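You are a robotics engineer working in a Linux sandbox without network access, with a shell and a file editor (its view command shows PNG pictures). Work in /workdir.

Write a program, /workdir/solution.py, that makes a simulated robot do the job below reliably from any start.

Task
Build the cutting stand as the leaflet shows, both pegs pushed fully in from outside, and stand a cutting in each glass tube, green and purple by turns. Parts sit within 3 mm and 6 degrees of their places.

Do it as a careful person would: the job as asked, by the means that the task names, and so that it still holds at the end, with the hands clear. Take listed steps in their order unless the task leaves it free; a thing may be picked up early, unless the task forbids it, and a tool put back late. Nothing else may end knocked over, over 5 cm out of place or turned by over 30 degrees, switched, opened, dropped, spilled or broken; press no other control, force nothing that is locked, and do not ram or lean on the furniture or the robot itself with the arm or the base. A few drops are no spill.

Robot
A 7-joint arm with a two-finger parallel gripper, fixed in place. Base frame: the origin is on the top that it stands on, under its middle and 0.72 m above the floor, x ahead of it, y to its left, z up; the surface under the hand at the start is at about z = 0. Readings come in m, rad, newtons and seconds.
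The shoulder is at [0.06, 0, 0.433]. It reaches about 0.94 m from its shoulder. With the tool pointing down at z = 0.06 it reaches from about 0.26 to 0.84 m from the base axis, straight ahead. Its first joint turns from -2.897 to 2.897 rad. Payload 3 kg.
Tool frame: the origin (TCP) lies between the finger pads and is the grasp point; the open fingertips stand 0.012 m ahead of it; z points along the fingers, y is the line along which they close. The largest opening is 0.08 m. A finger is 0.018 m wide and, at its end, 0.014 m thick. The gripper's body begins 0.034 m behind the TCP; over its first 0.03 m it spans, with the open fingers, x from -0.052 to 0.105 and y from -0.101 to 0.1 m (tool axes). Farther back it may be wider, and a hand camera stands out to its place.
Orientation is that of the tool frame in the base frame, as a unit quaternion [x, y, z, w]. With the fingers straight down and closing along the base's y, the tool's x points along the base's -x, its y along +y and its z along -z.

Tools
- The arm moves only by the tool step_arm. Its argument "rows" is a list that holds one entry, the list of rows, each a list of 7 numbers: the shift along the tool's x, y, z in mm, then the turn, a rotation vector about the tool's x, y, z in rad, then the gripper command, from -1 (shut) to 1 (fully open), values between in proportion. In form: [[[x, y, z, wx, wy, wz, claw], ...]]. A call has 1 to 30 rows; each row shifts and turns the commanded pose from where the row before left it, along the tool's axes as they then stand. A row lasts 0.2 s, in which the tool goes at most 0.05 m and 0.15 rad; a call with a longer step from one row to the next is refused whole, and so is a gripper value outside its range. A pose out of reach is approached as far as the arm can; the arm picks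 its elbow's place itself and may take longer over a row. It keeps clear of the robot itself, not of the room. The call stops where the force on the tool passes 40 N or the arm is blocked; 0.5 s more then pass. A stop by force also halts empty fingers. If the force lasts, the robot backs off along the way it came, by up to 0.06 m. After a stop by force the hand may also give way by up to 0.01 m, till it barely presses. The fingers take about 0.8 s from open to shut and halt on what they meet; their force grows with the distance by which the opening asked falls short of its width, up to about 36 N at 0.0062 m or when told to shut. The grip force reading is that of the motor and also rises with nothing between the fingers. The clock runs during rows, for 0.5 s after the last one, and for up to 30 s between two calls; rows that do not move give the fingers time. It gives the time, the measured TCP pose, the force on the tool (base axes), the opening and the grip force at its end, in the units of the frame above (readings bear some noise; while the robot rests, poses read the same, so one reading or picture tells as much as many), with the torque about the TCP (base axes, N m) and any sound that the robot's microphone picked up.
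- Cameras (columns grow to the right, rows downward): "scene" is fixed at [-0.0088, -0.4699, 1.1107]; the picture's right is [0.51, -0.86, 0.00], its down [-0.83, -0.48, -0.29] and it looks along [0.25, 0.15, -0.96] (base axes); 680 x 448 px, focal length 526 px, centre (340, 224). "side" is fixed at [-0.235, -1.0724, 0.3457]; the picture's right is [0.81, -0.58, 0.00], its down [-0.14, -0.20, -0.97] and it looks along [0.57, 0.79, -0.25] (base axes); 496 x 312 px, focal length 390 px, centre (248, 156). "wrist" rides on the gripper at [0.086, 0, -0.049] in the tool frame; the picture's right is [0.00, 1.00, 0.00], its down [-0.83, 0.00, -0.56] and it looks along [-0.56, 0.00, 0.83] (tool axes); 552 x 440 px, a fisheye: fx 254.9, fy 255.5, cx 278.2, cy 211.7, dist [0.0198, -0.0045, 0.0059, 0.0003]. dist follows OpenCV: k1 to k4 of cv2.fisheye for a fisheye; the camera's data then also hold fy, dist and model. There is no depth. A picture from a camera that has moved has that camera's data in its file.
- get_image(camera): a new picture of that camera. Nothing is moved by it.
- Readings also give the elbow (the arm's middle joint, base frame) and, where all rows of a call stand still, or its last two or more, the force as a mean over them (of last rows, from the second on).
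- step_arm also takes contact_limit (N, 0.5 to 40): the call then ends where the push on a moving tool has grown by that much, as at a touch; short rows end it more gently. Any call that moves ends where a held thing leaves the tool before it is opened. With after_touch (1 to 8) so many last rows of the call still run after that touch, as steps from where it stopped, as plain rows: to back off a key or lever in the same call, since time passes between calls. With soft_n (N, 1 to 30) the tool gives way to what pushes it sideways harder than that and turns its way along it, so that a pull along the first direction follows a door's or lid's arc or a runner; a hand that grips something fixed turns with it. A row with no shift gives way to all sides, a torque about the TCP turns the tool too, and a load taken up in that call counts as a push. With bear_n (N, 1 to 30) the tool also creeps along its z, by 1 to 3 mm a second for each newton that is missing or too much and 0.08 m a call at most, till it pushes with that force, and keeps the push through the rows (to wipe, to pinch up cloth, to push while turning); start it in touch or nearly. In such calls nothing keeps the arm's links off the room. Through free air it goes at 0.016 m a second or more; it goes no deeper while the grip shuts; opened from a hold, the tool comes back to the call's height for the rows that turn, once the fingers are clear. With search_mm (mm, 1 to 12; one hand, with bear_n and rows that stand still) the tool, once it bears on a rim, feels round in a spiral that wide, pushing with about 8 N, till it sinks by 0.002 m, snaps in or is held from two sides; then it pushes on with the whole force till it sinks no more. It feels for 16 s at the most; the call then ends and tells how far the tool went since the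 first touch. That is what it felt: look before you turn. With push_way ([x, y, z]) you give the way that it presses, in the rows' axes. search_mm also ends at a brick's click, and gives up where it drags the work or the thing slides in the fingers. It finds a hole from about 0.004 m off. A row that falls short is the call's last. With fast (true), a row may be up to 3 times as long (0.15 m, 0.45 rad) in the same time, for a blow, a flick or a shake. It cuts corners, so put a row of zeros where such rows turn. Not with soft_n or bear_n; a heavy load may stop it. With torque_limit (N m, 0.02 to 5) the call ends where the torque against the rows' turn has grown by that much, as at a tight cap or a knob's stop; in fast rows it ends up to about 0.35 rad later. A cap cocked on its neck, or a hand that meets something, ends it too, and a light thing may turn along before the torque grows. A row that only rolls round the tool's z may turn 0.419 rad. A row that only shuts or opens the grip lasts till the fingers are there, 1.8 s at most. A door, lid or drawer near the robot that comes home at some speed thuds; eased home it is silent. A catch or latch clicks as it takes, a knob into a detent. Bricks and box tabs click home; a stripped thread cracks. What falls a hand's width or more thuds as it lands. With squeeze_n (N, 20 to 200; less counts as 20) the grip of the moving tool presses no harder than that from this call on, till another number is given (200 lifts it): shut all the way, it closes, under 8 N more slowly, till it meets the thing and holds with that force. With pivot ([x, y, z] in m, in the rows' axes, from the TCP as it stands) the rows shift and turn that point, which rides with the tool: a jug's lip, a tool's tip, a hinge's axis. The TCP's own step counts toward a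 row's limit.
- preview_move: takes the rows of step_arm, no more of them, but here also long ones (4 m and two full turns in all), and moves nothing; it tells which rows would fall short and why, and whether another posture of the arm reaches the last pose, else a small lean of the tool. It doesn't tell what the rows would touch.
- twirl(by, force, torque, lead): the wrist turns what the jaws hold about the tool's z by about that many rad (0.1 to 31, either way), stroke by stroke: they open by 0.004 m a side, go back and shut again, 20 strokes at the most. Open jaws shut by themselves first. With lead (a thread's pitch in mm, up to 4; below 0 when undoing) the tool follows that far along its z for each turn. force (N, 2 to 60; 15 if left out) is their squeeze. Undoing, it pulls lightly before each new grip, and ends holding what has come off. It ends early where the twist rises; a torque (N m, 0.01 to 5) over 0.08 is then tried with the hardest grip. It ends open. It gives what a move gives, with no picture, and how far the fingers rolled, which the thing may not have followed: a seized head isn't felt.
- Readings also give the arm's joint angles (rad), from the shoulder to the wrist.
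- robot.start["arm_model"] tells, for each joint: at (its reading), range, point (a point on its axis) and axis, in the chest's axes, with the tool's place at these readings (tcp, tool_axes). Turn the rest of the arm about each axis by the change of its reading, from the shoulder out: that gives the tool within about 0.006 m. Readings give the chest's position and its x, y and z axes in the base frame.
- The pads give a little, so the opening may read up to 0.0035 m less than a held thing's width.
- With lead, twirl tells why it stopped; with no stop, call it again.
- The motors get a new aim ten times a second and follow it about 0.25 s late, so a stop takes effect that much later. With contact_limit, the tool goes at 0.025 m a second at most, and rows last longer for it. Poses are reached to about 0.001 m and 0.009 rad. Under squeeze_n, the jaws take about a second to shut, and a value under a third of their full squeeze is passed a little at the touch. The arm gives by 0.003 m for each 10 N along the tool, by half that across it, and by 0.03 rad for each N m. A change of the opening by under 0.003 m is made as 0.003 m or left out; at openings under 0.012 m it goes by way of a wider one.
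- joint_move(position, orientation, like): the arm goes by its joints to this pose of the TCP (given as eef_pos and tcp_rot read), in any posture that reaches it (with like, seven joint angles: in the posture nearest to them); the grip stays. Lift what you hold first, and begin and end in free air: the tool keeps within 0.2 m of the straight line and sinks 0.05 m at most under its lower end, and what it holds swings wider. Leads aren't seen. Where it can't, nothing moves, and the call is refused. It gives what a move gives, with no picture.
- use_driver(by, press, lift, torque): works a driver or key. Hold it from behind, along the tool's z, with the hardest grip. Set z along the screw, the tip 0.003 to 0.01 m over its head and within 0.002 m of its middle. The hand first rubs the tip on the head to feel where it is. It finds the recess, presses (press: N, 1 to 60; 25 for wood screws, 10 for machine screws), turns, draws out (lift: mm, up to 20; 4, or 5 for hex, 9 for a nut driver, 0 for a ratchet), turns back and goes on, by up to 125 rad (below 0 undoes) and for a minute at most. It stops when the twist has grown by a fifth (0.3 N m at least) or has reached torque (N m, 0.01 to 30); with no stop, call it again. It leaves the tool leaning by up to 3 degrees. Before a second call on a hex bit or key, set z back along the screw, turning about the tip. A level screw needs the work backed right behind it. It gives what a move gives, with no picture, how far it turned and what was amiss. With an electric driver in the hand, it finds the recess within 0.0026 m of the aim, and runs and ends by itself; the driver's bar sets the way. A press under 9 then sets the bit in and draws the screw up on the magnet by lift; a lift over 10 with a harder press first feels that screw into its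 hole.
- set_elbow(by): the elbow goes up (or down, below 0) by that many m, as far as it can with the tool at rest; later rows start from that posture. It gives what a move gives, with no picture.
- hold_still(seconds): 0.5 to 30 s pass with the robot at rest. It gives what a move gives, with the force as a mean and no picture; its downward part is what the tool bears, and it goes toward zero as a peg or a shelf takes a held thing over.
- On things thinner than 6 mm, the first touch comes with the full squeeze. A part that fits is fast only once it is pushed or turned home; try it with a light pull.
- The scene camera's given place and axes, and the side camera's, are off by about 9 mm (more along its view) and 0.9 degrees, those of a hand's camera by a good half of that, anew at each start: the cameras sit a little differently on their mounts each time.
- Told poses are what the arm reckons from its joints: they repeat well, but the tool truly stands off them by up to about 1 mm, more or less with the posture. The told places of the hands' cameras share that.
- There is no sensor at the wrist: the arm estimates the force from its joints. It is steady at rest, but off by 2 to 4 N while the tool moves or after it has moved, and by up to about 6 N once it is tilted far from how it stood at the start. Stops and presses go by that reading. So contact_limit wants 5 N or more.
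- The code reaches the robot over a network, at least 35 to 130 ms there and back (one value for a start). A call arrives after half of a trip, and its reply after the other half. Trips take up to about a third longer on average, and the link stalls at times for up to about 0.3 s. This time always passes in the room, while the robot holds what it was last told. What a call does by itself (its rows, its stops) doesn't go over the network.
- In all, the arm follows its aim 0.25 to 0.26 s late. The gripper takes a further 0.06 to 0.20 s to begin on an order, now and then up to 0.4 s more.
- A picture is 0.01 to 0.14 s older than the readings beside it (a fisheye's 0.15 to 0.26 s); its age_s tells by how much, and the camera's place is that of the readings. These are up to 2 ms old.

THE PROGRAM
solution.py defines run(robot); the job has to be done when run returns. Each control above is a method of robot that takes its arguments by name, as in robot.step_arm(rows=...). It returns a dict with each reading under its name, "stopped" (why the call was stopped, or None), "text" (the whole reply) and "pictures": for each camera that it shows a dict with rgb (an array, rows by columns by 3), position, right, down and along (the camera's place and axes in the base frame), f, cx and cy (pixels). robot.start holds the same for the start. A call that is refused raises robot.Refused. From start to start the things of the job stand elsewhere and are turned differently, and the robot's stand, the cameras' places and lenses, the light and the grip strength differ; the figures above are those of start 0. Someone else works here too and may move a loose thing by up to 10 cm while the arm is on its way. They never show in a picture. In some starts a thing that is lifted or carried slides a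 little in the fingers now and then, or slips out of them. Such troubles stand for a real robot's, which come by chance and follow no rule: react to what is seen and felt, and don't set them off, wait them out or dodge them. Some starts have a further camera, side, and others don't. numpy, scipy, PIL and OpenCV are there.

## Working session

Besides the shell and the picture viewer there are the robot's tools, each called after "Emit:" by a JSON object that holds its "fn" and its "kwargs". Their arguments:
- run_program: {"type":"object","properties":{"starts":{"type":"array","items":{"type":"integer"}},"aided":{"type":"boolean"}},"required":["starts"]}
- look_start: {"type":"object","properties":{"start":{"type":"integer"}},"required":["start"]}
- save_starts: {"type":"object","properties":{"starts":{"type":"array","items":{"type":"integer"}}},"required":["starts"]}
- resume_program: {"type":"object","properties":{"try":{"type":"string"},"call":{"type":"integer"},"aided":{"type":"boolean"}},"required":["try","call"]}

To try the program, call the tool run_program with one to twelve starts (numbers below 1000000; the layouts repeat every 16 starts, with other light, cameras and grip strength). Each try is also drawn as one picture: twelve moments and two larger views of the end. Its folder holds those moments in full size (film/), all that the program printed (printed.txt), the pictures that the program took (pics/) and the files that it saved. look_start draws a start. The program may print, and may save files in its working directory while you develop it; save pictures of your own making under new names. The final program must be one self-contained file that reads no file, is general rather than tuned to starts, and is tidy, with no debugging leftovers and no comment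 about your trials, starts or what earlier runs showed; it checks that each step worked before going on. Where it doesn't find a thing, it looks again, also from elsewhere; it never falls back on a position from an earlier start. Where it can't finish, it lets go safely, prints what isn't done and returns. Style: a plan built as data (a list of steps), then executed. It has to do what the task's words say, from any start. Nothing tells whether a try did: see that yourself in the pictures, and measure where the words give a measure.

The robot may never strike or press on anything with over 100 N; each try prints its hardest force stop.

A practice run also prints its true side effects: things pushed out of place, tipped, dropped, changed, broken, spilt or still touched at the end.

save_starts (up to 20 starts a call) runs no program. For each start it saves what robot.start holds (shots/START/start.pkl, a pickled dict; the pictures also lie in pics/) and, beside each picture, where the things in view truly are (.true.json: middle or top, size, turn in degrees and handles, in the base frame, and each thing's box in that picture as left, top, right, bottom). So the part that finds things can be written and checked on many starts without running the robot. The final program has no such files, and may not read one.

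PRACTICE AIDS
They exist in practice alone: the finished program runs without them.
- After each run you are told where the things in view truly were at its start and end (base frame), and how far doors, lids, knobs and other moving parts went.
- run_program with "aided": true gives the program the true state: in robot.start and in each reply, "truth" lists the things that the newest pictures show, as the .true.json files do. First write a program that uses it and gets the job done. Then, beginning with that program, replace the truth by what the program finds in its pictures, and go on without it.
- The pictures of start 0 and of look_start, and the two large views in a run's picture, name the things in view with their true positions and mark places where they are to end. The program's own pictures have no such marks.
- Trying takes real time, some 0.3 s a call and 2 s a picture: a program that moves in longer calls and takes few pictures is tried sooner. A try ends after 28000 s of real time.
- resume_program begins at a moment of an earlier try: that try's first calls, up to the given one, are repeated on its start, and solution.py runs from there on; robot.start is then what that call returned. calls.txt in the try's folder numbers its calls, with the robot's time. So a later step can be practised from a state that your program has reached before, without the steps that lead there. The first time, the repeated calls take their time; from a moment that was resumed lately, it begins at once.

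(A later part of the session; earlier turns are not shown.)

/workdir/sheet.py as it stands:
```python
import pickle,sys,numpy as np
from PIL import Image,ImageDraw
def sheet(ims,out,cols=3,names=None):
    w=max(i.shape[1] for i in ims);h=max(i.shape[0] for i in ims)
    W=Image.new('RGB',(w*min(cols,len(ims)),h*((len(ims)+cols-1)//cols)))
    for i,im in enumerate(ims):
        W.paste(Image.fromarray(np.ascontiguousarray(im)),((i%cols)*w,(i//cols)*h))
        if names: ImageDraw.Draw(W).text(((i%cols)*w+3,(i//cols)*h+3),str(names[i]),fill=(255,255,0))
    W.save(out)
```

```bash
cd /workdir && cat src/30_reach.py src/40_arm.py
```

```text
# ---------------------------------------------------------------- the arm's geometry

SHOULDER = np.array([0.06, 0.0, 0.433])
UPPER_ARM, FOREARM = np.array([0.0825, 0, 0.316]), np.array([-0.0825, 0, 0.384])
WRIST_OFFSET, HAND_LENGTH = 0.088, 0.207
Q_LOW = np.array([-2.862, -1.727, -2.862, 0.105, -2.862, -0.575, -3.647])
Q_HIGH = np.array([2.862, 1.727, 2.862, 3.036, 2.862, 3.124, 2.076])
# Balls that cover the links: link, place in its axes, radius (mm).
BALLS = np.array([
    [0, 0, 0, -170, 62], [0, 0, -25, -100, 66], [0, 0, -62, -30, 66], [0, 0, -66, 0, 64],
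    [1, 0, 66, 0, 64], [1, 0, 62, 30, 66], [1, 0, 25, 100, 66], [1, 0, 0, 160, 62],
    [2, -82, 0, -100, 62], [2, -50, 25, -55, 64], [2, 0, 56, 0, 58],
    [3, 0, -56, 0, 58], [3, -50, -25, 55, 64], [3, -82, 0, 100, 62],
    [4, 0, 0, -235, 60], [4, 0, 42, -185, 54], [4, 0, 76, -135, 40], [4, 0, 84, -85, 40], [4, 0, 76, -40, 46],
    [4, 0, 70, 0, 54],
    [5, 0, 5, 0, 56], [5, -44, 0, -5, 58], [5, -88, 0, -10, 54], [5, -88, 0, 40, 50]])
BALL_LINK, BALL_AT, BALL_RADIUS = BALLS[:, 0], BALLS[:, 1:4] * MM, BALLS[:, 4] * MM


def about(axis, angle):
    """Rotation matrices about one of the three axes."""
    R = np.zeros(np.shape(angle) + (3, 3))
    i, j = (axis + 1) % 3, (axis + 2) % 3
    R[..., axis, axis] = 1
    R[..., i, i] = R[..., j, j] = np.cos(angle)
    R[..., j, i], R[..., i, j] = np.sin(angle), -np.sin(angle)
    return R


def wrap(angle, middle=0.0):
    return (angle - middle + np.pi) % (2 * np.pi) - np.pi + middle


def forward(q):
    """The tool's pose and the middles of the balls, for a stack of postures."""
    turns = [about(2, q[..., 0])]
    for joint in range(1, 7):
        turns.append(turns[-1] @ about(1 if joint % 2 else 2, q[..., joint]))
    elbow = SHOULDER + turns[2] @ UPPER_ARM
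    wrist = elbow + turns[3] @ FOREARM
    tool = pose(wrist - WRIST_OFFSET * turns[5][..., 0] + HAND_LENGTH * turns[6][..., 2])
    tool[..., :3, :3] = turns[6]
    origins = [SHOULDER, SHOULDER, elbow, elbow, wrist, wrist]
    return tool, np.stack([origins[link] + turns[link] @ at for link, at in zip(BALL_LINK, BALL_AT)], -2)


def postures(T, last=np.linspace(Q_LOW[6] + 0.02, Q_HIGH[6] - 0.02, 100)):
    """The postures that reach a pose of the tool, at these angles of the last joint."""
    R6 = T[:3, :3] @ about(2, -last)
    span = T[:3, 3] - HAND_LENGTH * T[:3, 2] + WRIST_OFFSET * R6[..., 0] - SHOULDER
    a, b = np.linalg.norm(UPPER_ARM), np.linalg.norm(FOREARM)
    straight = np.arctan2(UPPER_ARM[0], UPPER_ARM[2]) - np.arctan2(FOREARM[0], FOREARM[2])
    found = []
    with np.errstate(invalid="ignore"):
        q4 = straight + np.arccos(((span ** 2).sum(-1) - a * a - b * b) / (2 * a * b))
        span4 = UPPER_ARM @ about(1, q4) + FOREARM
        span6 = np.einsum("nji,nj->ni", R6, span)
        swing = np.arccos(span4[:, 2] / np.hypot(span6[:, 0], span6[:, 2]))
        for side in (1, -1):
            q6 = wrap(np.arctan2(-span6[:, 0], span6[:, 2]) + side * swing, 1.27)
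            span5 = np.einsum("nij,nj->ni", about(1, q6), span6)
            q5 = wrap(np.arctan2(span4[:, 1], span4[:, 0]) - np.arctan2(span5[:, 1], span5[:, 0]))
            R3 = R6 @ about(1, -q6) @ about(2, -q5) @ about(1, -q4)
            for lean in (1, -1):
                q1 = np.arctan2(lean * R3[:, 1, 2], lean * R3[:, 0, 2])
                q3 = np.arctan2(lean * R3[:, 2, 1], -lean * R3[:, 2, 0])
                found.append(np.stack([q1, lean * np.arccos(R3[:, 2, 2].clip(-1, 1)), q3, q4, q5, q6, last], -1))
        q = np.concatenate(found)
        return q[((q > Q_LOW) & (q < Q_HIGH)).all(-1)]


def strain(q):
    """How awkward postures are: near a joint's limit, stretched out, or twisted away from elbow-up."""
    spare = np.minimum(q - Q_LOW, Q_HIGH - q)
    spare[..., 3] = np.minimum(3 * (Q_HIGH[3] - q[..., 3]), q[..., 3] - 0.6)
    return (8 * (np.maximum(0.4 - spare, 0) ** 2).sum(-1) + 0.25 * q[..., 2] ** 2 + 0.12 * q[..., 4] ** 2
            + 0.4 * np.maximum(np.abs(q[..., 0]) - 2.0, 0))


def follow(q, poses):
    """The posture q and those that follow it along these poses; None where the arm can't go on smoothly."""
    path = [q]
    for T in poses:
        options = postures(T, q[6] + np.linspace(-0.5, 0.5, 41))
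        jump = np.linalg.norm(options - q, axis=-1)
        if not len(options) or jump.min() > 0.9:
            return None
        q = options[np.argmin(jump + 0.3 * strain(options))]
        path.append(q)


def within_reach(poses):
    """A quick test that passes every pose that the arm can reach, and some more."""
    span = poses[..., :3, 3] - HAND_LENGTH * poses[..., :3, 2] - SHOULDER
    along = (span * poses[..., :3, 2]).sum(-1)
    across = np.sqrt(np.maximum((span ** 2).sum(-1) - along ** 2, 0))
    return (np.hypot(along, across - WRIST_OFFSET) < 0.718) & (np.hypot(along, across + WRIST_OFFSET) > 0.22)


def line_up(corners, shift=0.012, turn=0.1):
    """Poses close together along the straight ways from each of these poses to the next."""
    poses = [corners[0][None]]
    for A, B in zip(corners, corners[1:]):
        distance, angle = gap(A, B)
        count = int(np.ceil(max(distance / shift, angle / turn, 1e-6)))
        poses.append(blend(A, B, np.arange(1, count + 1) / count))
    return np.concatenate(poses)


# ---------------------------------------------------------------- free room

FAR = 0.03      # gaps are measured up to this
ARM_MARGIN, SWING_MARGIN = 0.012, 0.025
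LEAST_GAP = {"mounting": 3.0, "leaflet": 4.0, "counter": 8.0, "cutting": -9.0}     # mm; leaves may be brushed


def placed(poses, shape):
    """Middles, axes and half sizes of a shape's blocks at each of these poses."""
    blocks = np.array(shape.blocks)
    middle = np.einsum("kij,mj->kmi", poses[:, :3, :3], blocks[:, :3]) + poses[:, None, :3, 3]
    return (middle.reshape(-1, 3), np.repeat(poses[:, :3, :3], len(blocks), 0), np.tile(blocks[:, 3:], (len(poses), 1)))


def block_gaps(a, b):
    """At least how far blocks are apart, pair by pair, by their separating axes."""
    (middle_a, axes_a, half_a), (middle_b, axes_b, half_b) = a, b
    R = axes_a.transpose(0, 2, 1) @ axes_b
    t = np.einsum("nki,nk->ni", axes_a, middle_b - middle_a)
    size, i, j = np.abs(R), [1, 2, 0], [2, 0, 1]
    faces_a = np.abs(t) - half_a - np.einsum("nij,nj->ni", size, half_b)
    faces_b = np.abs(np.einsum("nij,ni->nj", R, t)) - half_b - np.einsum("nij,ni->nj", size, half_a)
    crossed = (np.abs(t[:, j, None] * R[:, i] - t[:, i, None] * R[:, j])
               - half_a[:, i, None] * size[:, j] - half_a[:, j, None] * size[:, i]
               - half_b[:, None, i] * size[:, :, j] - half_b[:, None, j] * size[:, :, i])
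    sine = np.sqrt(np.maximum(1 - R ** 2, 1e-9))
    crossed = np.where(sine > 0.05, crossed / sine, -1).reshape(-1, 9)
    return np.hstack([faces_a, faces_b, crossed]).max(1)


def ball_gaps(middles, radii, blocks):
    """Gaps between balls (..., balls, 3) and blocks, as (..., balls, blocks)."""
    centre, axes, half = blocks
    off = np.abs(np.einsum("...nk,nki->...ni", middles[..., None, :] - centre, axes)) - half
    return np.linalg.norm(np.maximum(off, 0), axis=-1) - radii[:, None]


class Room:
    """The blocks of these bodies, to be kept clear of."""

    def __init__(self, bodies):
        parts = [placed(body.at()[None], body.shape) for body in bodies]
        self.blocks = tuple(np.concatenate(column) for column in zip(*parts))
        self.extent = np.einsum("nij,nj->ni", np.abs(self.blocks[1]), self.blocks[2])
        self.least = np.array([LEAST_GAP.get(body.kind, 0.7) * MM for body in bodies for _ in body.shape.blocks])

    def gaps(self, poses, shape, far=FAR):
        """For a shape at each of these poses, the gap to each block of the room, up to far."""
        middle, axes, half = placed(poses, shape)
        extent = np.einsum("nij,nj->ni", np.abs(axes), half) + far
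        near = np.ones((len(middle), len(self.extent)), bool)
        for axis in range(3):
            near &= np.abs(middle[:, axis, None] - self.blocks[0][:, axis]) < extent[:, axis, None] + self.extent[:, axis]
        mine, theirs = np.nonzero(near)
        gaps = np.full(near.shape, far)
        gaps[mine, theirs] = block_gaps((middle[mine], axes[mine], half[mine]), [c[theirs] for c in self.blocks])
        return gaps.reshape(len(poses), -1, len(self.extent)).min(1).clip(None, far)

    def tightness(self, poses, shape, exempt=None):
        """A cost for each pose that grows as the shape comes near to blocks, and is infinite where it's too near.

        exempt gives for each block a gap that is accepted as it is.
        """
        chunks = np.array_split(poses, len(poses) // 800 + 1)
        gaps = np.concatenate([self.gaps(chunk, shape, 0.016) for chunk in chunks if len(chunk)] or [self.least[None][:0]])
        if exempt is not None:
            gaps[gaps >= exempt] = FAR
        cost = np.where(self.least < 0, 0.25 * (1 - gaps / 0.004).clip(0) ** 2, (1 - (gaps - self.least) / 0.007).clip(0) ** 2)
        return np.where((gaps < self.least).any(1), np.inf, cost.sum(1))

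    def gap(self, poses, shape):
        return self.gaps(poses, shape).min(1)

    def arm_gap(self, q, loads):
        """For a stack of postures, the least gap round the arm's links: to the room, to each other and to the loads.

        loads lists the shapes that go with the tool, each with its pose in the tool's axes.
        """
        tool, balls = forward(q)
        column, inner, outer, wrist = BALL_LINK <= 1, BALL_LINK <= 2, BALL_LINK >= 2, BALL_LINK >= 4
        apart = np.linalg.norm(balls[:, column, None] - balls[:, None, wrist], axis=-1)
        least = (apart - BALL_RADIUS[column, None] - BALL_RADIUS[wrist]).min((1, 2)) + 0.01
        tall = self.blocks[0][:, 2] + self.extent[:, 2] > balls[:, outer, 2].min() - BALL_RADIUS.max() - FAR
        gaps = ball_gaps(balls[:, outer], BALL_RADIUS[outer], [c[tall] for c in self.blocks])
        least = np.minimum(least, gaps.min((1, 2), initial=FAR))
        for shape, T in loads:
            back = inv(tool @ T)
            local = np.einsum("kij,knj->kni", back[:, :3, :3], balls[:, inner]) + back[:, None, :3, 3]
            least = np.minimum(least, ball_gaps(local, BALL_RADIUS[inner], placed(np.eye(4)[None], shape)).min((1, 2)))
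        return least

    def load_gap(self, tools, loads):
        return np.min([self.gap(tools @ T, shape) for shape, T in loads], 0)

    def posture_path(self, corners, loads, near=None):
        """The easiest postures along these poses of the tool that keep clear, with their cost; or (inf, None)."""
        options = postures(corners[0])
        cost = strain(options) + (0 if near is None else 0.12 * np.abs(options - near).sum(-1))
        options, cost = options[np.argsort(cost)], np.sort(cost)
        poses = line_up(corners, 0.05, 0.3)[1:]
        for _ in range(6):
            if not len(options):
                break
            if self.arm_gap(options[:1], loads)[0] > ARM_MARGIN:
                path = follow(options[0], poses)
                if path is not None and self.arm_gap(path, loads).min() > ARM_MARGIN:
                    return cost[0] - strain(path[0]) + strain(path).max(), path
            other = np.abs(options - options[0]).max(-1) > 0.5
            options, cost = options[other], cost[other]
        return np.inf, None

    def swing_clear(self, a, b, loads):
        """Whether the arm can go straight by its joints from one posture to another."""
        q = np.linspace(a, b, int(np.abs(b - a).max() / 0.035) + 3)
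        tools = forward(q)[0]
        places = tools[:, :3, 3]
        share = np.clip((places - places[0]) @ unit(places[-1] - places[0]), 0, np.linalg.norm(places[-1] - places[0]))
        stray = np.linalg.norm(places - places[0] - share[:, None] * unit(places[-1] - places[0]), axis=-1)
        if stray.max() > 0.17 or places[:, 2].min() < places[[0, -1], 2].min() - 0.035:
            return False
        gaps = np.minimum(self.load_gap(tools, loads), self.arm_gap(q, loads))
        gone = np.abs(q - a).max(-1)
        leeway = np.minimum(gaps[0] + 0.05 * gone, gaps[-1] + 0.05 * gone[::-1]) - 0.002
        return bool((gaps >= np.minimum(SWING_MARGIN, leeway)).all())

    def routes(self, start, goal, loads):
        """Lists of postures by which the arm can get from one posture to another, the shortest first."""
        stops = []
        for q in (start, goal):
            tool = forward(q)[0]
            for height in (0.06, 0.15, 0.26):
                outward = unit((tool[:3, 3] - SHOULDER) * [1, 1, 0])
                spread_out = np.clip(0.45 - outward @ (tool[:3, 3] - SHOULDER), -height / 2, height / 2)
                path = follow(q, line_up([tool, moved(tool, height * EZ + spread_out * outward)], 0.05)[1:])
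                stops += [] if path is None else [path[-1]]
            toward = np.arctan2(*(tool[:3, 3] - SHOULDER)[1::-1]).clip(-2.6, 2.6)
            stops.append(np.array([toward, -0.2, 0, 2.15, 0, 1.19, q[6]]))
        stops += [(a + b) / 2 for a, b in ((stops[0], stops[-2]), (stops[len(stops) // 2 - 1], stops[-1]))]
        nodes = [start, goal] + stops
        length = np.abs(np.array(nodes)[:, None] - nodes).max(-1) + 0.5
        orders = [(0,) + via + (1,) for count in range(5) for via in itertools.permutations(range(2, len(nodes)), count)]
        clear = functools.lru_cache(None)(lambda i, j: self.swing_clear(nodes[i], nodes[j], loads))
        for order in sorted(orders, key=lambda o: sum(length[i, j] for i, j in zip(o, o[1:]))):
            if all(clear(i, j) for i, j in zip(order, order[1:])):
                yield [nodes[i] for i in order[1:]]


# ---------------------------------------------------------------- driving the arm

WIDEST = 0.08
ROW_TIME = 0.2


class Arm:
    """The robot's controls, in terms of poses in the base frame."""

    def __init__(self, robot):
        self.robot = robot
        self.hand = Body("hand", None)
        self.mounts = collections.defaultdict(Mount)
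        self._note(robot.start)
        self.opening = min(self.width, WIDEST)
        self.first = {name: self._view(name, picture) for name, picture in robot.start["pictures"].items()}
        self.at_rest = True

    @property
    def T(self):
        return self.hand.T

    def _note(self, reply):
        self.hand.T = pose(reply["eef_pos"])
        self.hand.T[:3, :3] = Rotation.from_quat(reply["tcp_rot"]).as_matrix()
        self.q, self.force = np.array(reply["joint angles"], float), np.array(reply["force"], float)
        self.width, self.stopped = reply["width"], reply.get("stopped")
        self.hand.shape = hand_shape(round(self.width, 3))
        self.at_rest = False

    def _view(self, camera, picture):
        return View(picture, self.mounts[camera], self.T, round(self.width, 3))

    def _send(self, steps, **options):
        claw = float(np.clip(2 * self.opening / WIDEST - 1, -1, 1))
        rows = [[float(v) for v in step * [1e3, 1e3, 1e3, 1, 1, 1]] + [claw] for step in steps]
        self._note(self.robot.step_arm(rows=[rows], **options))

    def glide(self, corners, speed=0.06, touch=None, rest=False, **options):
        """Goes straight from pose to pose; touch (N) ends it at a contact. Tells whether it got there."""
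        poses = line_up([self.T] + list(corners), speed * ROW_TIME, 0.06)
        steps = [twist(step) for step in inv(poses[:-1]) @ poses[1:]] + [np.zeros(6)] * (2 if rest else 0)
        if touch:
            options["contact_limit"] = touch
        for part in np.array_split(np.array(steps), -(-len(steps) // 30)):
            self._send(part, **options)
            if self.stopped:
                return False
        self.at_rest = rest
        distance, angle = gap(self.T, corners[-1])
        return distance < 0.004 and angle < 0.04

    def jaws(self, opening, squeeze=None):
        self.opening = min(opening, WIDEST)
        self._send(np.zeros((3, 6)), **({"squeeze_n": squeeze} if squeeze else {}))
        self.at_rest = True

    def swing(self, q):
        """Goes by its joints to this posture. Tells whether the robot took the order."""
        T = forward(q)[0]
        try:
            self._note(self.robot.joint_move(position=T[:3, 3].tolist(), like=q.tolist(),
                                             orientation=Rotation.from_matrix(T[:3, :3]).as_quat().tolist()))
        except self.robot.Refused:
            return False
        return True

    def look(self, camera="wrist"):
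        if not self.at_rest:
            self._send(np.zeros((1, 6)))
            self.at_rest = True
        view = self._view(camera, self.robot.get_image(camera=camera)["pictures"][camera])
        self.hand.T = view.tool
        return view
```

```bash
cd /workdir && cat src/50_plan.py src/70_bench.py src/80_job.py src/90_run.py
```

```text
# ---------------------------------------------------------------- ways to take a part and to put it

Grip = collections.namedtuple("Grip", "T width cost")           # the tool's pose in the part's axes
Take = collections.namedtuple("Take", "part grip approach lift q cost")
Put = collections.namedtuple("Put", "goal way retreat q cost")
Seat = collections.namedtuple("Seat", "goals way")              # goals(grip) gives the part's poses and their costs
SPARE = {"end": 16, "rail": 12, "peg": 12, "tube": 14, "cutting": 14}      # mm by which the jaws open past the width


def grips_at(point, closing, tilt, width, cost, depth=0.0):
    """The two grips, one each way round, that point down the part's z and then lean about the closing direction."""
    T = frame(np.array(point) * MM, -EZ, np.cross(closing, -EZ)) @ pose(turn=tilt * DEG * EY) @ pose(-depth * MM * EZ)
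    return [Grip(T, width * MM, cost), Grip(T @ turned(np.pi), width * MM, cost)]


def fingertip(tilt):
    """How far the fingers' lowest corner lies under the TCP, in mm, when the tool leans by so many degrees."""
    return 12 * np.cos(tilt * DEG) + 9.5 * abs(np.sin(tilt * DEG))


@functools.lru_cache(None)
def grips(kind):
    """All the grips that are worth trying on a kind of part."""
    found = []
    if kind == "end":
        for tilt in steps(90, 15):
            found += grips_at((0, 0, 86), EX, tilt, 11.8, 0) + grips_at((0, 0, 86), EY, tilt, 28, 0.8)
            found += grips_at((0, 0, 86), EY, tilt, 28, 1.2, depth=7)
    elif kind == "rail":
        for x, tilt, above in itertools.product(steps(96, 8), steps(50, 10), (-8.5, -3.5)):
            for grip in grips_at((x, 0, above + fingertip(tilt)), EY, tilt, 56, (x / 55) ** 2 + 1.5 * (above > -5)):
                slots = carry(inv(grip.T @ CAMERA), np.outer([-END_AT, END_AT], EX) * MM)
                in_sight = (np.arctan2(slots[:, 1], slots[:, 2]) / DEG + 12).clip(-99, 99)
                found.append(grip._replace(cost=grip.cost + 1.2 * (np.abs(in_sight).min() > 27)))
    elif kind == "peg":
        for tilt, back in itertools.product(steps(60, 15), (0, 3)):
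            x = -2 - back - fingertip(90 - abs(tilt)) * (tilt <= 0) - 12 * (tilt > 0)
            found += grips_at((x, 0, fingertip(tilt) - 5.2), EY, tilt, 14, 0.1 * back)
        for tilt in steps(75, 15):
            found += grips_at((4, 0, fingertip(tilt) - 5.2), EX, tilt, 39.5, 1)
    elif kind == "tube":
        for yaw, tilt in itertools.product(range(0, 180, 15), steps(90, 15)):
            found += grips_at((0, 0, TUBE_LENGTH - 13), heading(yaw * DEG), tilt, 2 * TUBE_RADIUS, 0)
    else:
        for yaw, tilt, height, depth in itertools.product(range(0, 360, 15), (45, 60, 75, 90, 105), (116, 107, 96, 82), (4, 8)):
            found += grips_at((0, 0, height), heading(yaw * DEG), tilt, 2 * STEM_RADIUS, (116 - height) / 40 + 0.1 * (depth - 4), depth)
    return found


def open_hand(kind, grip):
    return hand_shape(round(min(grip.width + SPARE[kind] * MM, WIDEST), 3))


def shifted(T, shifts):
    return [moved(T, shift) for shift in shifts]


class Planner:
    """Finds how a part can be taken from where it is and put at a seat, with the bench as it stands."""

    def __init__(self, bench, part):
        self.bench, self.part = bench, part
        self.room = bench.room([part])
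        self.outside = bench.room([part] + bench.group(bench.base))

    def hand_tightness(self, room, tools, options):
        """For tool poses, each with its grip, how tight it is for the open hand, and how far from upright."""
        cost = np.where(within_reach(tools), 0.35 * np.arccos(-tools[:, 2, 2].clip(-1, 1)) ** 2, np.inf)
        widths = np.array([grip.width for grip in options])
        for index in np.unique(widths, return_index=True)[1]:
            some = (widths == widths[index]) & np.isfinite(cost)
            cost[some] += room.tightness(tools[some], open_hand(self.part.kind, options[index]))
        return cost

    def lifts(self):
        """Ways, as shifts, by which the part itself gets free: straight up, or a little up, aside and up."""
        T, shape = self.part.at(), self.part.shape
        resting = self.room.gaps(T[None], shape)[0] - 1.5 * MM
        free = next((h for h in (0.012, 0.026, 0.048, 0.06) if self.room.gap(moved(T, h * EZ)[None], shape)[0] > 0.003), 0.06)
        ways = [[free * EZ, (free + 0.05) * EZ]]
        ways += [[free * EZ, free * EZ + far * heading(angle * DEG), (free + 0.09) * EZ + far * heading(angle * DEG)]
                 for far in (0.03, 0.06, 0.11) for angle in np.arange(0, 360, 45) + yaw_of(T) / DEG]
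        found = []
        for way in ways:
            first = self.room.tightness(line_up(shifted(T, [0 * EZ, way[0]]), 0.004), shape, resting).max()
            rest = self.room.tightness(line_up(shifted(T, way + [way[-1] + 0.03 * EZ]), 0.008)[1:], shape).max()
            found.append((first + rest + (len(way) > 2) * (1 + 5 * np.linalg.norm(way[1][:2])), way))
        return sorted((entry for entry in found if np.isfinite(entry[0])), key=lambda entry: entry[0])

    def take(self, grip, lifts):
        """How to come at the part with a grip and to lift it; None where that can't be done."""
        tool, hand = self.part.at() @ grip.T, open_hand(self.part.kind, grip)
        own = Room([self.part])
        for extra, lift in lifts:
            tight = self.room.tightness(line_up(shifted(tool, [0 * EZ] + lift), 0.008), hand_shape(grip.width))
            if not np.isfinite(tight.max()):
                continue
            for approach in ([-0.06 * tool[:3, 2]], [0.06 * EZ], [-0.025 * tool[:3, 2], 0.06 * EZ - 0.025 * tool[:3, 2]], lift):
                poses = line_up(shifted(tool, [0 * EZ] + approach), 0.006)
                cost = extra + tight[2:].max() + self.room.tightness(poses, hand)[2:].max()
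                if np.isfinite(cost) and own.gap(poses, hand).min() > -MM and self.room.gap(poses[-1:], hand)[0] > 0.008:
                    effort, q = self.room.posture_path(shifted(tool, approach[::-1] + [0 * EZ] + lift), [(hand, np.eye(4))])
                    return None if q is None else Take(self.part, grip, approach[::-1], lift, q[0], cost + effort)
        return None

    def put(self, grip, goal, way):
        """How to bring the part to a goal along a way of shifts, and to leave it there; None where that can't be done."""
        tool, hand = goal @ grip.T, open_hand(self.part.kind, grip)
        loads = [(hand_shape(grip.width), np.eye(4)), (self.part.shape, inv(grip.T))]
        poses = line_up(shifted(tool, way + [0 * EZ]), 0.008)
        cost = self.room.tightness(poses, loads[0][0]).max()
        cost += self.outside.tightness(poses @ loads[1][1], self.part.shape, self.outside.gaps(goal[None], self.part.shape)[0].clip(0) - 2 * MM).max()
        own = Room([Body("placed", self.part.shape, goal)])
        for retreat in ([-0.06 * tool[:3, 2]], [0.06 * EZ], [-0.03 * tool[:3, 2], 0.06 * EZ - 0.03 * tool[:3, 2]]):
            poses = line_up(shifted(tool, [0 * EZ] + retreat), 0.006)
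            total = cost + self.room.tightness(poses, hand)[2:].max()
            if np.isfinite(total) and own.gap(poses, hand).min() > -MM and self.room.gap(poses[-1:], hand)[0] > 0.005:
                effort, q = self.room.posture_path(shifted(tool, way + [0 * EZ] + retreat), loads)
                return None if q is None else Put(goal, way, retreat, q[0], total + effort)
        return None

    def goals(self, options, seat):
        """Every pair of a grip and a goal at which the hand has room, as (cost, index of the grip, goal)."""
        entries = [(cost, index, goal) for index, grip in enumerate(options) for goal, cost in zip(*seat.goals(grip))]
        costs, indices, goals = (np.array(column) for column in zip(*entries))
        tools = goals @ np.array([grip.T for grip in options])[indices]
        costs = costs + self.hand_tightness(self.room, tools, [options[index] for index in indices])
        return [entry for entry in zip(costs, indices, goals) if np.isfinite(entry[0])]

    def best_put(self, grip, seat):
        best = None
        for cost, _, goal in sorted(self.goals([grip], seat), key=lambda entry: entry[0]):
            if best and cost > best.cost:
                break
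            put = self.put(grip, goal, seat.way)
            if put and (not best or cost + put.cost < best.cost):
                best = put._replace(cost=cost + put.cost)
        return best

    def best_take(self, seat):
        """The best way to take the part such that it can then be put at the seat; None if there is none."""
        options, lifts = grips(self.part.kind), self.lifts()
        tools = self.part.at() @ np.array([grip.T for grip in options])
        costs = np.array([grip.cost for grip in options]) + self.hand_tightness(self.room, tools, options)
        order = [index for index in np.argsort(costs) if np.isfinite(costs[index])]
        order = [index for index in order if own_fit(self.part.kind)[index]]
        takes, puts, best, tried = {}, {}, None, 0
        for batch in np.array_split(order, len(order) // 120 + 1) if order and lifts else ():
            if best:
                break
            pairs = [(costs[batch[k]] + cost, batch[k], goal) for cost, k, goal in self.goals([options[i] for i in batch], seat)]
            for cost, index, goal in sorted(pairs, key=lambda entry: entry[0]):
                if best and (cost > best.cost - 0.5 or tried > 60):
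                    break
                key = np.round(goal @ options[index].T, 3).tobytes()
                if takes.get(index, True) is None or puts.get(key, True) is None:
                    continue
                tried += bool(best)
                if index not in takes:
                    takes[index] = self.take(options[index], lifts)
                if takes[index] and key not in puts:
                    puts[key] = self.put(options[index], goal, seat.way)
                if takes[index] and puts[key] and (not best or cost + takes[index].cost + puts[key].cost < best.cost):
                    best = takes[index]._replace(cost=cost + takes[index].cost + puts[key].cost)
        return best


@functools.lru_cache(None)
def own_fit(kind):
    """For each grip on a kind of part, whether the open hand has room on the part itself."""
    shape = {"end": end_shape, "peg": peg_shape, "tube": tube_shape, "cutting": cutting_shape}.get(kind, lambda: rail_shape(30))()
    own = Room([Body("own", shape)])
    return [own.gap(grip.T[None], open_hand(kind, grip))[0] > 0 for grip in grips(kind)]


# ---------------------------------------------------------------- what stands where

FLAT = spread([8, 8, 0.8], [0.25, 0.25, 4])     # a thing that lies on the table, its place roughly known
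MOUNT_SPREAD = spread([5, 5, 9], 0.8)
GOOD_MATCH = 0.74


class Bench:
    """The things on the table as far as they are known, and ways to look at them and to get about among them."""

    def __init__(self, arm):
        self.arm = arm
        self.table = Body("table", table_shape())
        self.bodies = [self.table, Body("mounting", mounting_shape())]
        self.board, self.tray = Body("board", board_shape()), Body("tray", tray_shape())
        self.base, self.leaflet = Body("base", base_shape()), Body("leaflet", leaflet_shape())
        self.parts = [Body("lower rail", rail_shape(40.6), spot(0, 0, 20), self.tray, "rail"),
                      Body("top rail", rail_shape(28.8), spot(0, 87, 20), self.tray, "rail")]
        self.parts += [Body("end", end_shape(), spot(x, -90, 26, 90), self.tray) for x in (5, 85)]
        self.parts += [Body("peg", peg_shape(), spot(x, -92.5, 15, 90), self.tray) for x in (-112, -67)]
        self.parts += [Body("tube", tube_shape(), spot(x, 0, SHEET), self.board) for x in RACK_HOLES]
        self.counter = Body("counter", counter_shape(), parent=self.board)
        self.rests = {self.board: np.eye(4), self.tray: np.eye(4), self.base: spot(0, 0, BASE_TOP), self.leaflet: LEAFLET_LEAN}
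        self.sightings = []

    def group(self, body):
        """A body with all that ride on it."""
        return [body] + [b for b in self.parts + [self.counter] if b is not body and body in b.chain()]

    def held(self):
        return [body for body in self.bodies if body.parent is self.arm.hand]

    def room(self, without=()):
        return Room([body for body in self.bodies if body.parent is not self.arm.hand and body not in without])

    def loads(self):
        return [(self.arm.hand.shape, np.eye(4))] + [(body.shape, body.T) for body in self.held()]

    def go(self, q):
        """Takes the arm to a posture through free air."""
        for _ in range(4):
            start = self.arm.q
            for route in itertools.islice(self.room().routes(start, q, self.loads()), 6):
                for stop in route:
                    if not self.arm.swing(stop):
                        break
                    if self.arm.stopped:
                        raise Trouble(f"the arm was stopped on its way: {self.arm.stopped}")
                else:
                    return
                if self.arm.q is not start:
                    break
            else:
                break
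        raise Trouble("no free way for the arm")

    def vantage(self, points, distance, taken=(), floor=0.0, steep=1.0):
        """A posture from which the hand's camera sees these points, from another side than the views taken."""
        centre, lens = points.mean(0), self.arm.first["wrist"]
        sides = [EZ] + [np.cos(up * DEG) * heading(round_ * DEG) + np.sin(up * DEG) * EZ
                        for up in (75, 60, 45, 30) for round_ in range(0, 360, 30)]
        options = list(itertools.product(sides, (1, 0.75, 1.35), np.arange(8) * 45 * DEG))
        side, scale, roll = (np.array(column) for column in zip(*options))
        cameras = np.array([frame(centre + s * k * distance, -s, np.cross(s, EX + 0.01 * EY)) for s, k, _ in options])
        tools = cameras @ turned(roll) @ inv(CAMERA)
        cost = 2 * np.abs(np.log(scale)) + steep * np.arccos(side[:, 2]) ** 2
        for view in taken:
            cost += 3 * np.exp((side @ unit(view.eye - centre) - 1) / 0.12) + 0.3 * tools[:, :3, 0] @ view.tool[:3, 0]
        room, loads = self.room(), self.loads()
        able = np.nonzero(within_reach(tools) & (tools[:, 2, 3] > floor))[0]
        able = able[room.load_gap(tools[able], loads) > SWING_MARGIN]
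        least, best = np.inf, None
        for index in able[np.argsort(cost[able])][:260]:
            if cost[index] > least:
                break
            total = cost[index] + 6 * (1 - lens.imagined(tools[index]).shows(points, self.bodies).mean())
            if total < least:
                effort, path = room.posture_path([tools[index]], loads, self.arm.q)
                if total + 0.6 * effort < least:
                    least, best = total + 0.6 * effort, path[0]
        if best is None:
            raise Trouble("no place to look from")
        return best

    def look_at(self, points, distance, taken=(), floor=0.0, steep=1.0):
        self.go(self.vantage(points, distance, taken, floor, steep))
        return self.arm.look()

    @staticmethod
    def patch(T, x, y, z):
        """A grid of points in a body's axes, given by their ranges in mm."""
        return carry(T, np.array(list(itertools.product(np.linspace(*x, 5), np.linspace(*y, 4), [z]))) * MM)

    # ------------------------------------------------------------ the first survey

    def spy(self, body, views, centre, reach, yaws, cell):
        """Looks for a large thing with its riders in each of the views, and notes where it shows in them."""
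        members = [b for b in self.group(body) if b.kind not in ("peg", "tube")]
        others = [b for b in self.bodies if b not in members]
        place, seen = body.T, False
        for view in views:
            best, sighting = GOOD_MATCH, None
            for _, T in scan(members, [self.rests[body]], centre, reach, yaws, [view], cell, 3):
                if any(gap(T, b.T)[0] < 0.17 for b in (self.board, self.tray, self.base) if b in others):
                    continue
                body.T = T
                found = fit([view], [(body, T, spread(8, [1, 1, 4]))], others + members, (5, 3, 2)).values()
                count = sum(match.count for match in found)
                quality = sum(match.share * match.count for match in found) / (count + 0.04 * len(body.shape.points) + 1)
                if quality > best:
                    points = thinned(np.concatenate([view.edges(b, others + members)[:, 2] for b in members]), 16)
                    best, place = quality, self.levelled(body)
                    sighting = (view, body, carry(inv(body.T), points), view.project(points))
            if sighting:
                seen = True
                self.sightings.append(sighting)
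        body.T = place
        return seen

    def levelled(self, body):
        """The pose in which a large thing would rest exactly."""
        T = turned(yaw_of(body.T)) @ self.rests[body]
        T[:2, 3] = body.T[:2, 3]
        return T

    def calibrate(self, views):
        """Sets the cameras' mounts and the large things' places so that they agree with the sightings and the views."""
        mounts = list(dict.fromkeys(view.mount for view, _, _, _ in self.sightings))
        large = {body: self.levelled(body) for body in self.rests}

        def misses(x):
            for mount, (shift, turn) in zip(mounts, x[3 * len(large):].reshape(-1, 2, 3) * MOUNT_SPREAD.reshape(2, 3)):
                mount.T = pose(shift, turn)
            for (body, T), (dx, dy, yaw) in zip(large.items(), 0.03 * x.reshape(-1, 3)):
                body.T = turned(yaw) @ T
                body.T[:3, 3] = T[:3, 3] + [dx, dy, 0]
            return np.concatenate([(view.project(carry(body.T, points)) - pixels).ravel()
                                   for view, body, points, pixels in self.sightings] + [x])

        misses(least_squares(misses, np.zeros(3 * len(large) + 6 * len(mounts)), loss="soft_l1", max_nfev=40).x)
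        free = [(b, self.levelled(b), spread(4, 1) if b is self.leaflet else FLAT) for b in large]
        return fit(views, free + [(mount, np.eye(4), MOUNT_SPREAD) for mount in mounts], self.bodies, (4, 3, 2, 2))

    def find_layout(self):
        """Finds the board, the tray, the base and the leaflet roughly, from high above."""
        arm, scene = self.arm, self.arm.first["scene"]
        middle = scene.on_level(scene.centre, 0)
        if arm.T[2, 3] < 0.35:
            arm.glide([moved(arm.T, (0.36 - arm.T[2, 3]) * EZ)], 0.1)
        ceiling = Body("unknown", Shape(opaque=False).solid([-2000, -2000, 0], [2000, 2000, 290]))
        ceiling.T = frame(SHOULDER * [1, 1, 0], EZ, middle - SHOULDER) @ spot(2130, 0, 0)
        self.bodies.append(ceiling)
        places = [middle + 0.25 * heading(angle * DEG) * (angle > 0) for angle in (0, 360, 120, 240, 60, 180, 300)]
        views, taken = [scene], []
        for place in places:
            taken.append(self.look_at(self.patch(pose(place), (-200, 200), (-200, 200), 0), 0.52, taken[-1:], 0.33, 3))
            views = views[len(taken) > 1:] + [taken[-1], arm.look("scene")]
            for body in (self.board, self.tray, self.base):
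                if body not in self.bodies and self.spy(body, views, middle, 0.65, np.arange(120) * 3 * DEG, 0.004):
                    self.bodies += self.group(body)
            if self.board in self.bodies and self.leaflet not in self.bodies:
                behind, yaws = carry(self.board.T, [-0.28, 0.25, 0]), yaw_of(self.board.T) + steps(24, 2) * DEG
                if self.spy(self.leaflet, views + taken[:-1], behind, 0.26, yaws, 0.004):
                    self.bodies.append(self.leaflet)
            missing = [body.name for body in self.rests if body not in self.bodies]
            if not missing:
                self.bodies.remove(ceiling)
                return taken
            views = views[:1] if len(taken) == 1 else []
        raise Trouble("not found: " + ", ".join(missing))

    def survey(self):
        """Measures where everything stands, and with that how the cameras truly sit."""
        views = self.find_layout()
        tour = [(self.tray, ((-130, 130), (-110, 110), 25), 0.27, 2), (self.base, ((-135, 135), (-40, 40), 1), 0.26, 1),
                (self.board, ((-190, 190), (-40, 300), 20), 0.36, 4)]
        for body, area, distance, count in tour:
            taken = []
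            for _ in range(count):
                taken.append(self.look_at(self.patch(body.T, *area), distance, taken, 0.2))
                self.spy(body, taken[-1:], body.T[:3, 3], 0.13, yaw_of(body.T) + steps(30, 1.5) * DEG, 0.002)
            views += taken
        views.append(self.arm.look("scene"))
        self.calibrate(views)
        return views


# ---------------------------------------------------------------- the job

Step = collections.namedtuple("Step", "task part place way")
UP = lambda *heights: [np.array([0, 0, height]) * MM for height in heights]


def run(robot):
    bench = Bench(Arm(robot))
    bench.survey()
    bench.arm.look("scene")
```

```bash
cd /workdir && cat dev.py devtail.py t14.py util.py
```

```text
import glob,pickle,sys,json,time
_src=''.join(open(f).read() for f in sorted(glob.glob('/workdir/src/*.py')))
exec(compile(_src,'solution_dev','exec'))
from sheet import sheet
from PIL import Image
np.set_printoptions(precision=3,suppress=True,linewidth=170)
def draw(view,bodies,others=(),zoom=2,gain=1.0,flip=True,crop=None):
    im=cv2.resize(np.clip(view.rgb*gain,0,255).astype(np.uint8),None,fx=zoom,fy=zoom,interpolation=cv2.INTER_CUBIC)
    for b in bodies:
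        P=view.edges(b,list(bodies)+list(others))
        held=b.chain()[-1].name=='hand'
        if getattr(b,'colour',None) is not None:
            P=np.array([[0,0,z] for z in range(0,158,6)]+[[0,y,132] for y in (-34,-22,-10,10,22,34)])*MM
            P=np.repeat(carry(b.at(view.tool),P)[:,None],5,1)
        if not len(P): continue
        uv=(view.project(P)+.5)*zoom-.5
        for u in uv[:,2]:
            if np.abs(u).max()<1e4: cv2.circle(im,tuple(int(x*16) for x in u),12 if zoom>1 else 6,(255,0,0) if held or getattr(b,'colour',None) else (0,255,0),-1,cv2.LINE_AA,4)
    if crop is not None: im=im[crop[1]*zoom:crop[3]*zoom,crop[0]*zoom:crop[2]*zoom]
    return im[::-1,::-1] if flip and view.dist is not None else im
def toolof(o):
    T=pose(o['eef_pos']); T[:3,:3]=Rotation.from_quat(o['tcp_rot']).as_matrix(); return T
def P(x,y,z,yaw): return pose([x,y,z],[0,0,yaw*DEG])
def show(T): return np.concatenate([T[:3,3]*1000,Rotation.from_matrix(T[:3,:3]).as_euler('xyz',degrees=True)]).round(2)
def orth(view,T,xr,yr,res,grid=10,gain=1.0):
    """plane z=0 of pose T; ranges in mm; y up"""
    from PIL import ImageDraw
    xs=np.arange(xr[0],xr[1],res);ys=np.arange(yr[1],yr[0],-res)
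    X,Y=np.meshgrid(xs,ys)
    uv=view.project(carry(T,np.stack([X,Y,0*X],-1)*MM)).astype(np.float32)
    im=np.clip(cv2.remap(view.rgb,uv[...,0],uv[...,1],cv2.INTER_CUBIC)*gain,0,255).astype(np.uint8)
    if grid:
        I=Image.fromarray(im);D=ImageDraw.Draw(I,'RGBA')
        for x in np.arange(np.ceil(xr[0]/grid)*grid,xr[1],grid):
            c=(x-xr[0])/res; D.line([(c,0),(c,len(ys))],fill=(0,255,255,45)); D.text((c+1,0),f'{x:.0f}',fill=(255,255,0))
        for y in np.arange(np.ceil(yr[0]/grid)*grid,yr[1],grid):
            c=(yr[1]-y)/res; D.line([(0,c),(len(xs),c)],fill=(0,255,255,45)); D.text((0,c),f'{y:.0f}',fill=(255,255,0))
        im=np.array(I)
    return im
def true_bodies(s):
    from util import truth
    t=truth(s); g=lambda n:[x for x in t if x['name']==n]
    out={}
    b=g('cutting stand base')[0]; out['base']=Body('base',base_shape(),P(*b['centre'][:2],.022,b['yaw']))
    lo=np.array(g('lower rail')[0]['centre']); 
    if g('top rail'): y=unit((np.array(g('top rail')[0]['centre'])-lo)*[1,1,0])
    else: y=unit((lo-np.array(b['centre']))*[1,1,0])
    yw=g('lower rail')[0]['yaw']
    if heading((yw+90)*DEG)@y<0: yw+=180
    T=P(lo[0],lo[1],0,yw); out['tray']=Body('tray',tray_shape(),T)
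    out['low']=Body('low',rail_shape(40.6),T@pose([0,0,.02])); out['top']=Body('top',rail_shape(28.8),T@pose([0,.087,.02]))
    for k,x in enumerate((5,85)): out[f'end{k}']=Body('end',end_shape(),T@P(x*MM,-.09,.026,90))
    for k,x in enumerate((-112,-67)): out[f'peg{k}']=Body('peg',peg_shape(),T@P(x*MM,-.0926,.015,90))
    tb=np.array([x['centre'] for x in g('glass tube')]); c=tb.mean(0); x=unit(tb[-1]-tb[0])
    if x@(c-lo)<0: x=-x
    T=frame([c[0],c[1],0],EZ,x); out['board']=Body('board',board_shape(),T)
    for k in range(5):
        out[f'tube{k}']=Body('tube',tube_shape(),T@pose([(k-2)*.05,0,.008]))
    return out
def records(run):
    f=open(sorted(glob.glob(f'/workdir/runs/{run}*/rec.pkl'))[0],'rb'); out=[]
    while True:
        try: out.append(pickle.load(f))
        except Exception: return out
class EndOfReplay(BaseException): pass
class Replay:
    class Refused(Exception): pass
    def __init__(s,run,stop=None):
        s.L=records(run); s.start=s.L[0][2]; s.n=0; s.stop=stop
    def __getattr__(s,name):
        def call(**kw):
            s.n+=1
            if s.n>=len(s.L) or (s.stop and s.n>s.stop): raise EndOfReplay()
            n,k,o=s.L[s.n]
            if n!=name: print('DIVERGED at',s.n,n,name); raise EndOfReplay()
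            if isinstance(o,str): raise s.Refused(o)
            return o
        return call
RUNS={0:'005_start0',7:'005_start7',**{s:f'006_start{s}' for s in (1,2,3,4,5,6,8)},**{s:f'007_start{s}' for s in range(9,16)}}
class PicArm(Arm):
    """plays back only the pictures of a run"""
    def __init__(s,run):
        s.L=records(run)
        class R: start=s.L[0][2]
        Arm.__init__(s,R)
        s.pics={c:[o for n,k,o in s.L[1:] if n=='get_image' and k['camera']==c] for c in ('wrist','scene')}
        s.prev={id(o):p for (_,_,p),(n,k,o) in zip(s.L,s.L[1:])}
    def glide(s,*a,**k): return True
    def look(s,camera='wrist'):
        o=s.pics[camera].pop(0); r=o
        while 'eef_pos' not in r: r=s.prev[id(r)]
        s._note(r); v=s._view(camera,o['pictures'][camera]); s.hand.T=v.tool; return v
class PicBench(Bench):
    def look_at(s,*a,**k): return s.arm.look()
def surveyed(s):
    """bench with saved survey result and the survey's views"""
    b=PicBench(PicArm(RUNS[s])); a=b.arm
    T,M=pickle.load(open(f'/workdir/v/survey{s}.pkl','rb'))
    for n in T: getattr(b,n).T=T[n]
    for k in M: a.mounts[k].T=M[k]
    for x in (b.board,b.tray,b.base): b.bodies+=b.group(x)
    b.bodies.append(b.leaflet)
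    views=[a.look() for _ in range(len(a.pics['wrist']))]
    a.look('scene'); views.append(a.look('scene'))
    return b,views
def tile(ims,cols):
    h=max(i.shape[0] for i in ims); w=max(i.shape[1] for i in ims)
    out=np.zeros((h*-(-len(ims)//cols),w*cols,3),np.uint8)
    for k,i in enumerate(ims): out[k//cols*h:k//cols*h+i.shape[0],k%cols*w:k%cols*w+i.shape[1]]=i
    return out
def save(im,name): Image.fromarray(np.ascontiguousarray(im)).save(f'/workdir/v/{name}.png')


# dev recorder
import pickle as _pickle, time as _time, traceback as _tb
class _Rec:
    def __init__(s, r):
        s.r, s.start, s.Refused, s.f, s.n = r, r.start, r.Refused, open('rec.pkl', 'wb'), 0
        _pickle.dump(('start', {}, dict(r.start)), s.f)
    def __getattr__(s, name):
        def call(**kw):
            s.n += 1
            try:
                out = getattr(s.r, name)(**kw)
            except s.Refused as e:
                _pickle.dump((name, kw, str(e)), s.f); s.f.flush(); print(f'  [{s.n}] REFUSED {name}: {e}'); raise
            _pickle.dump((name, kw, dict(out)), s.f); s.f.flush()
            if name != 'get_image' and out.get('stopped'): print(f'  [{s.n}] t={out.get("time_s")} {name} stopped: {out["stopped"]} F={out.get("force")}')
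            if name != 'get_image' and out.get('sound'): print(f'  [{s.n}] sound: {out["sound"]}')
            return out
        return call
_run = run
def run(robot):
    t = _time.time()
    try:
        _run(_Rec(robot))
    except Exception:
        print(_tb.format_exc())
    print('real', round(_time.time() - t), 'cpu', round(_time.process_time()))
from dev import *
def seat_for(b,kind,T,way):
    B=b.base.T
    def goals(grip):
        if kind in('end','rail'): return B@T@turned(np.array([0,np.pi])),np.zeros(2)
        if kind=='peg': return B@T@pose(turn=np.outer(np.arange(4)*np.pi/2,EX)),np.zeros(4)
        yaws=np.arange(24)*15*DEG
        if kind=='tube': return B@T@turned(yaws),np.zeros(24)
        low=grip.T[2,3]/MM-fingertip(np.degrees(np.arccos(-grip.T[2,2])))
        up=max(0,117-low)
        ups=np.repeat([up,up+25],24); yaws=np.tile(yaws,2)
        return B@T@pose(np.outer(ups*MM,EZ),np.outer(yaws,EZ)),ups/40+1.5*np.sin(yaws)**2
    return Seat(goals,[B[:3,:3]@w for w in way])
V=lambda *a:[np.array(x)*MM for x in a]
STEPS=[('end',spot(x,0,0),V((0,0,50))) for x in (118,-118)]+[('lower rail',spot(0,0,29),V((0,0,105))),('top rail',spot(0,0,71),V((0,0,63)))]
STEPS+=[('peg',spot(s*123.9,0,84.3,90+90*s),V((s*34,0,35),(s*34,0,0))) for s in (1,-1)]
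STEPS+=[('tube',spot(x,0,-3),V((0,0,105))) for x in HOLES]
STEPS+=[(c+' cutting',spot(x,0,-1),V((0,0,125))) for x,c in zip(HOLES,['green','purple']*3)]
def setup(s):
    b,views=surveyed(s)
    if (b.base.T[:2,0]@b.base.T[:2,3])<0: b.base.T=b.base.T@turned(np.pi)
    for col,T in pickle.load(open(f'v/cut{s}.pkl','rb'))[:]:
        if sum(p.colour==col for p in b.parts)<(3 if col=='green' else 2):
            k=Body(col+' cutting',cutting_shape(),T,kind='cutting',colour=col); b.parts.append(k); b.bodies.append(k)
    return b
if __name__=='__main__':
  for s in map(int,sys.argv[1:]):
    b=setup(s); print('start',s)
    for name,T,way in STEPS:
        t=time.time(); loose=[p for p in b.parts if p.name==name and p.parent is not b.base]
        seat=seat_for(b,loose[0].kind,T,way)
        res=[Planner(b,p).best_take(seat) for p in loose[:1 if name=='tube' else 3]]
        ok=[r for r in res if r]
        if not ok: print('  ',name,'NONE',round(time.time()-t,1)); p=loose[0]; p.parent=b.base; p.T=T; continue
        r=min(ok,key=lambda r:r.cost); p=r.part; put=Planner(b,p).best_put(r.grip,seat)
        tl=lambda X:round(np.degrees(np.arccos(-X[2,2])))
        print('  ',name,[round(x.cost,1) if x else None for x in res],'grip',(r.grip.T[:3,3]*1e3).round(),round(r.grip.width*1e3),'tilt',tl(p.at()@r.grip.T),tl(put.goal@r.grip.T),'cam',(put.goal@r.grip.T)[2,0].round(1),'lift',len(r.lift),'put',round(put.cost,1),show(inv(b.base.T)@put.goal)[[2,5]],round(time.time()-t,1),'s',flush=True)
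        p.parent=b.base; p.put(put.goal)
        if p.kind=='cutting': p.T[2,3]=-.001
import numpy as np, pickle, json, cv2
from PIL import Image
def load(s): return pickle.load(open(f'/workdir/shots/{s}/start.pkl','rb'))
def truth(s):
    seen={}
    for c in ['scene','side','wrist']:
        try: t=json.load(open(f'/workdir/shots/{s}/pics/000_{c}.true.json'))
        except Exception: continue
        for th in t['things']: seen[(th['name'],tuple(th['centre']))]=th
    return [seen[k] for k in sorted(seen)]
def Rc(p): return np.array([p['right'],p['down'],p['along']],float)
def ray(p,uv):
    uv=np.asarray(uv,float)
    x=(uv[...,0]-p['cx'])/p['f']; y=(uv[...,1]-p['cy'])/p.get('fy',p['f'])
    if p.get('model')=='fisheye':
        td=np.hypot(x,y); k=p['dist']; t=td.copy()
        for _ in range(10): t=td/(1+k[0]*t**2+k[1]*t**4+k[2]*t**6+k[3]*t**8)
        s=np.sin(t)/np.maximum(td,1e-9); d=np.stack([x*s,y*s,np.cos(t)],-1)
    else:
        d=np.stack([x,y,np.ones_like(x)],-1); d/=np.linalg.norm(d,axis=-1,keepdims=True)
    return d@Rc(p)
def proj(p,P):
    c=(np.asarray(P,float)-p['position'])@Rc(p).T
    if p.get('model')=='fisheye':
        r=np.hypot(c[...,0],c[...,1]); t=np.arctan2(r,c[...,2]); k=p['dist']
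        s=t*(1+k[0]*t**2+k[1]*t**4+k[2]*t**6+k[3]*t**8)/np.maximum(r,1e-9)
    else: s=1/c[...,2]
    return np.stack([p['cx']+p['f']*c[...,0]*s,p['cy']+p.get('fy',p['f'])*c[...,1]*s],-1)
def onz(p,uv,z):
    d=ray(p,uv); o=np.asarray(p['position']); return o+d*((z-o[2])/d[...,2])[...,None]
def tri(obs):
    A=np.zeros((3,3));b=np.zeros(3)
    for p,uv in obs:
        d=ray(p,uv);M=np.eye(3)-np.outer(d,d);A+=M;b+=M@np.asarray(p['position'])
    return np.linalg.solve(A,b)
from scipy.spatial.transform import Rotation as Rot
from PIL import ImageDraw
def ortho(p,O,ex,ey,xr,yr,res,grid=None,gain=1.0):
    """image with columns along ex and rows along ey; ranges in mm"""
    xs=np.arange(xr[0],xr[1],res);ys=np.arange(yr[0],yr[1],res)
    X,Y=np.meshgrid(xs,ys)
    P=np.asarray(O)+(X[...,None]*np.asarray(ex)+Y[...,None]*np.asarray(ey))/1000
    uv=proj(p,P).astype(np.float32)
    im=cv2.remap(p['rgb'],uv[...,0],uv[...,1],cv2.INTER_CUBIC)
    im=np.clip(im.astype(float)*gain,0,255).astype(np.uint8)
    if grid:
        I=Image.fromarray(im);D=ImageDraw.Draw(I,'RGBA')
        for x in np.arange(np.ceil(xr[0]/grid)*grid,xr[1],grid):
            c=(x-xr[0])/res; D.line([(c,0),(c,len(ys))],fill=(0,255,255,50)); D.text((c+1,0),f'{x:.0f}',fill=(255,255,0))
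        for y in np.arange(np.ceil(yr[0]/grid)*grid,yr[1],grid):
            c=(y-yr[0])/res; D.line([(0,c),(len(xs),c)],fill=(0,255,255,50)); D.text((0,c),f'{y:.0f}',fill=(255,255,0))
        im=np.array(I)
    return im
def tool(o): return np.array(o['eef_pos']),Rot.from_quat(o['tcp_rot']).as_matrix()
```

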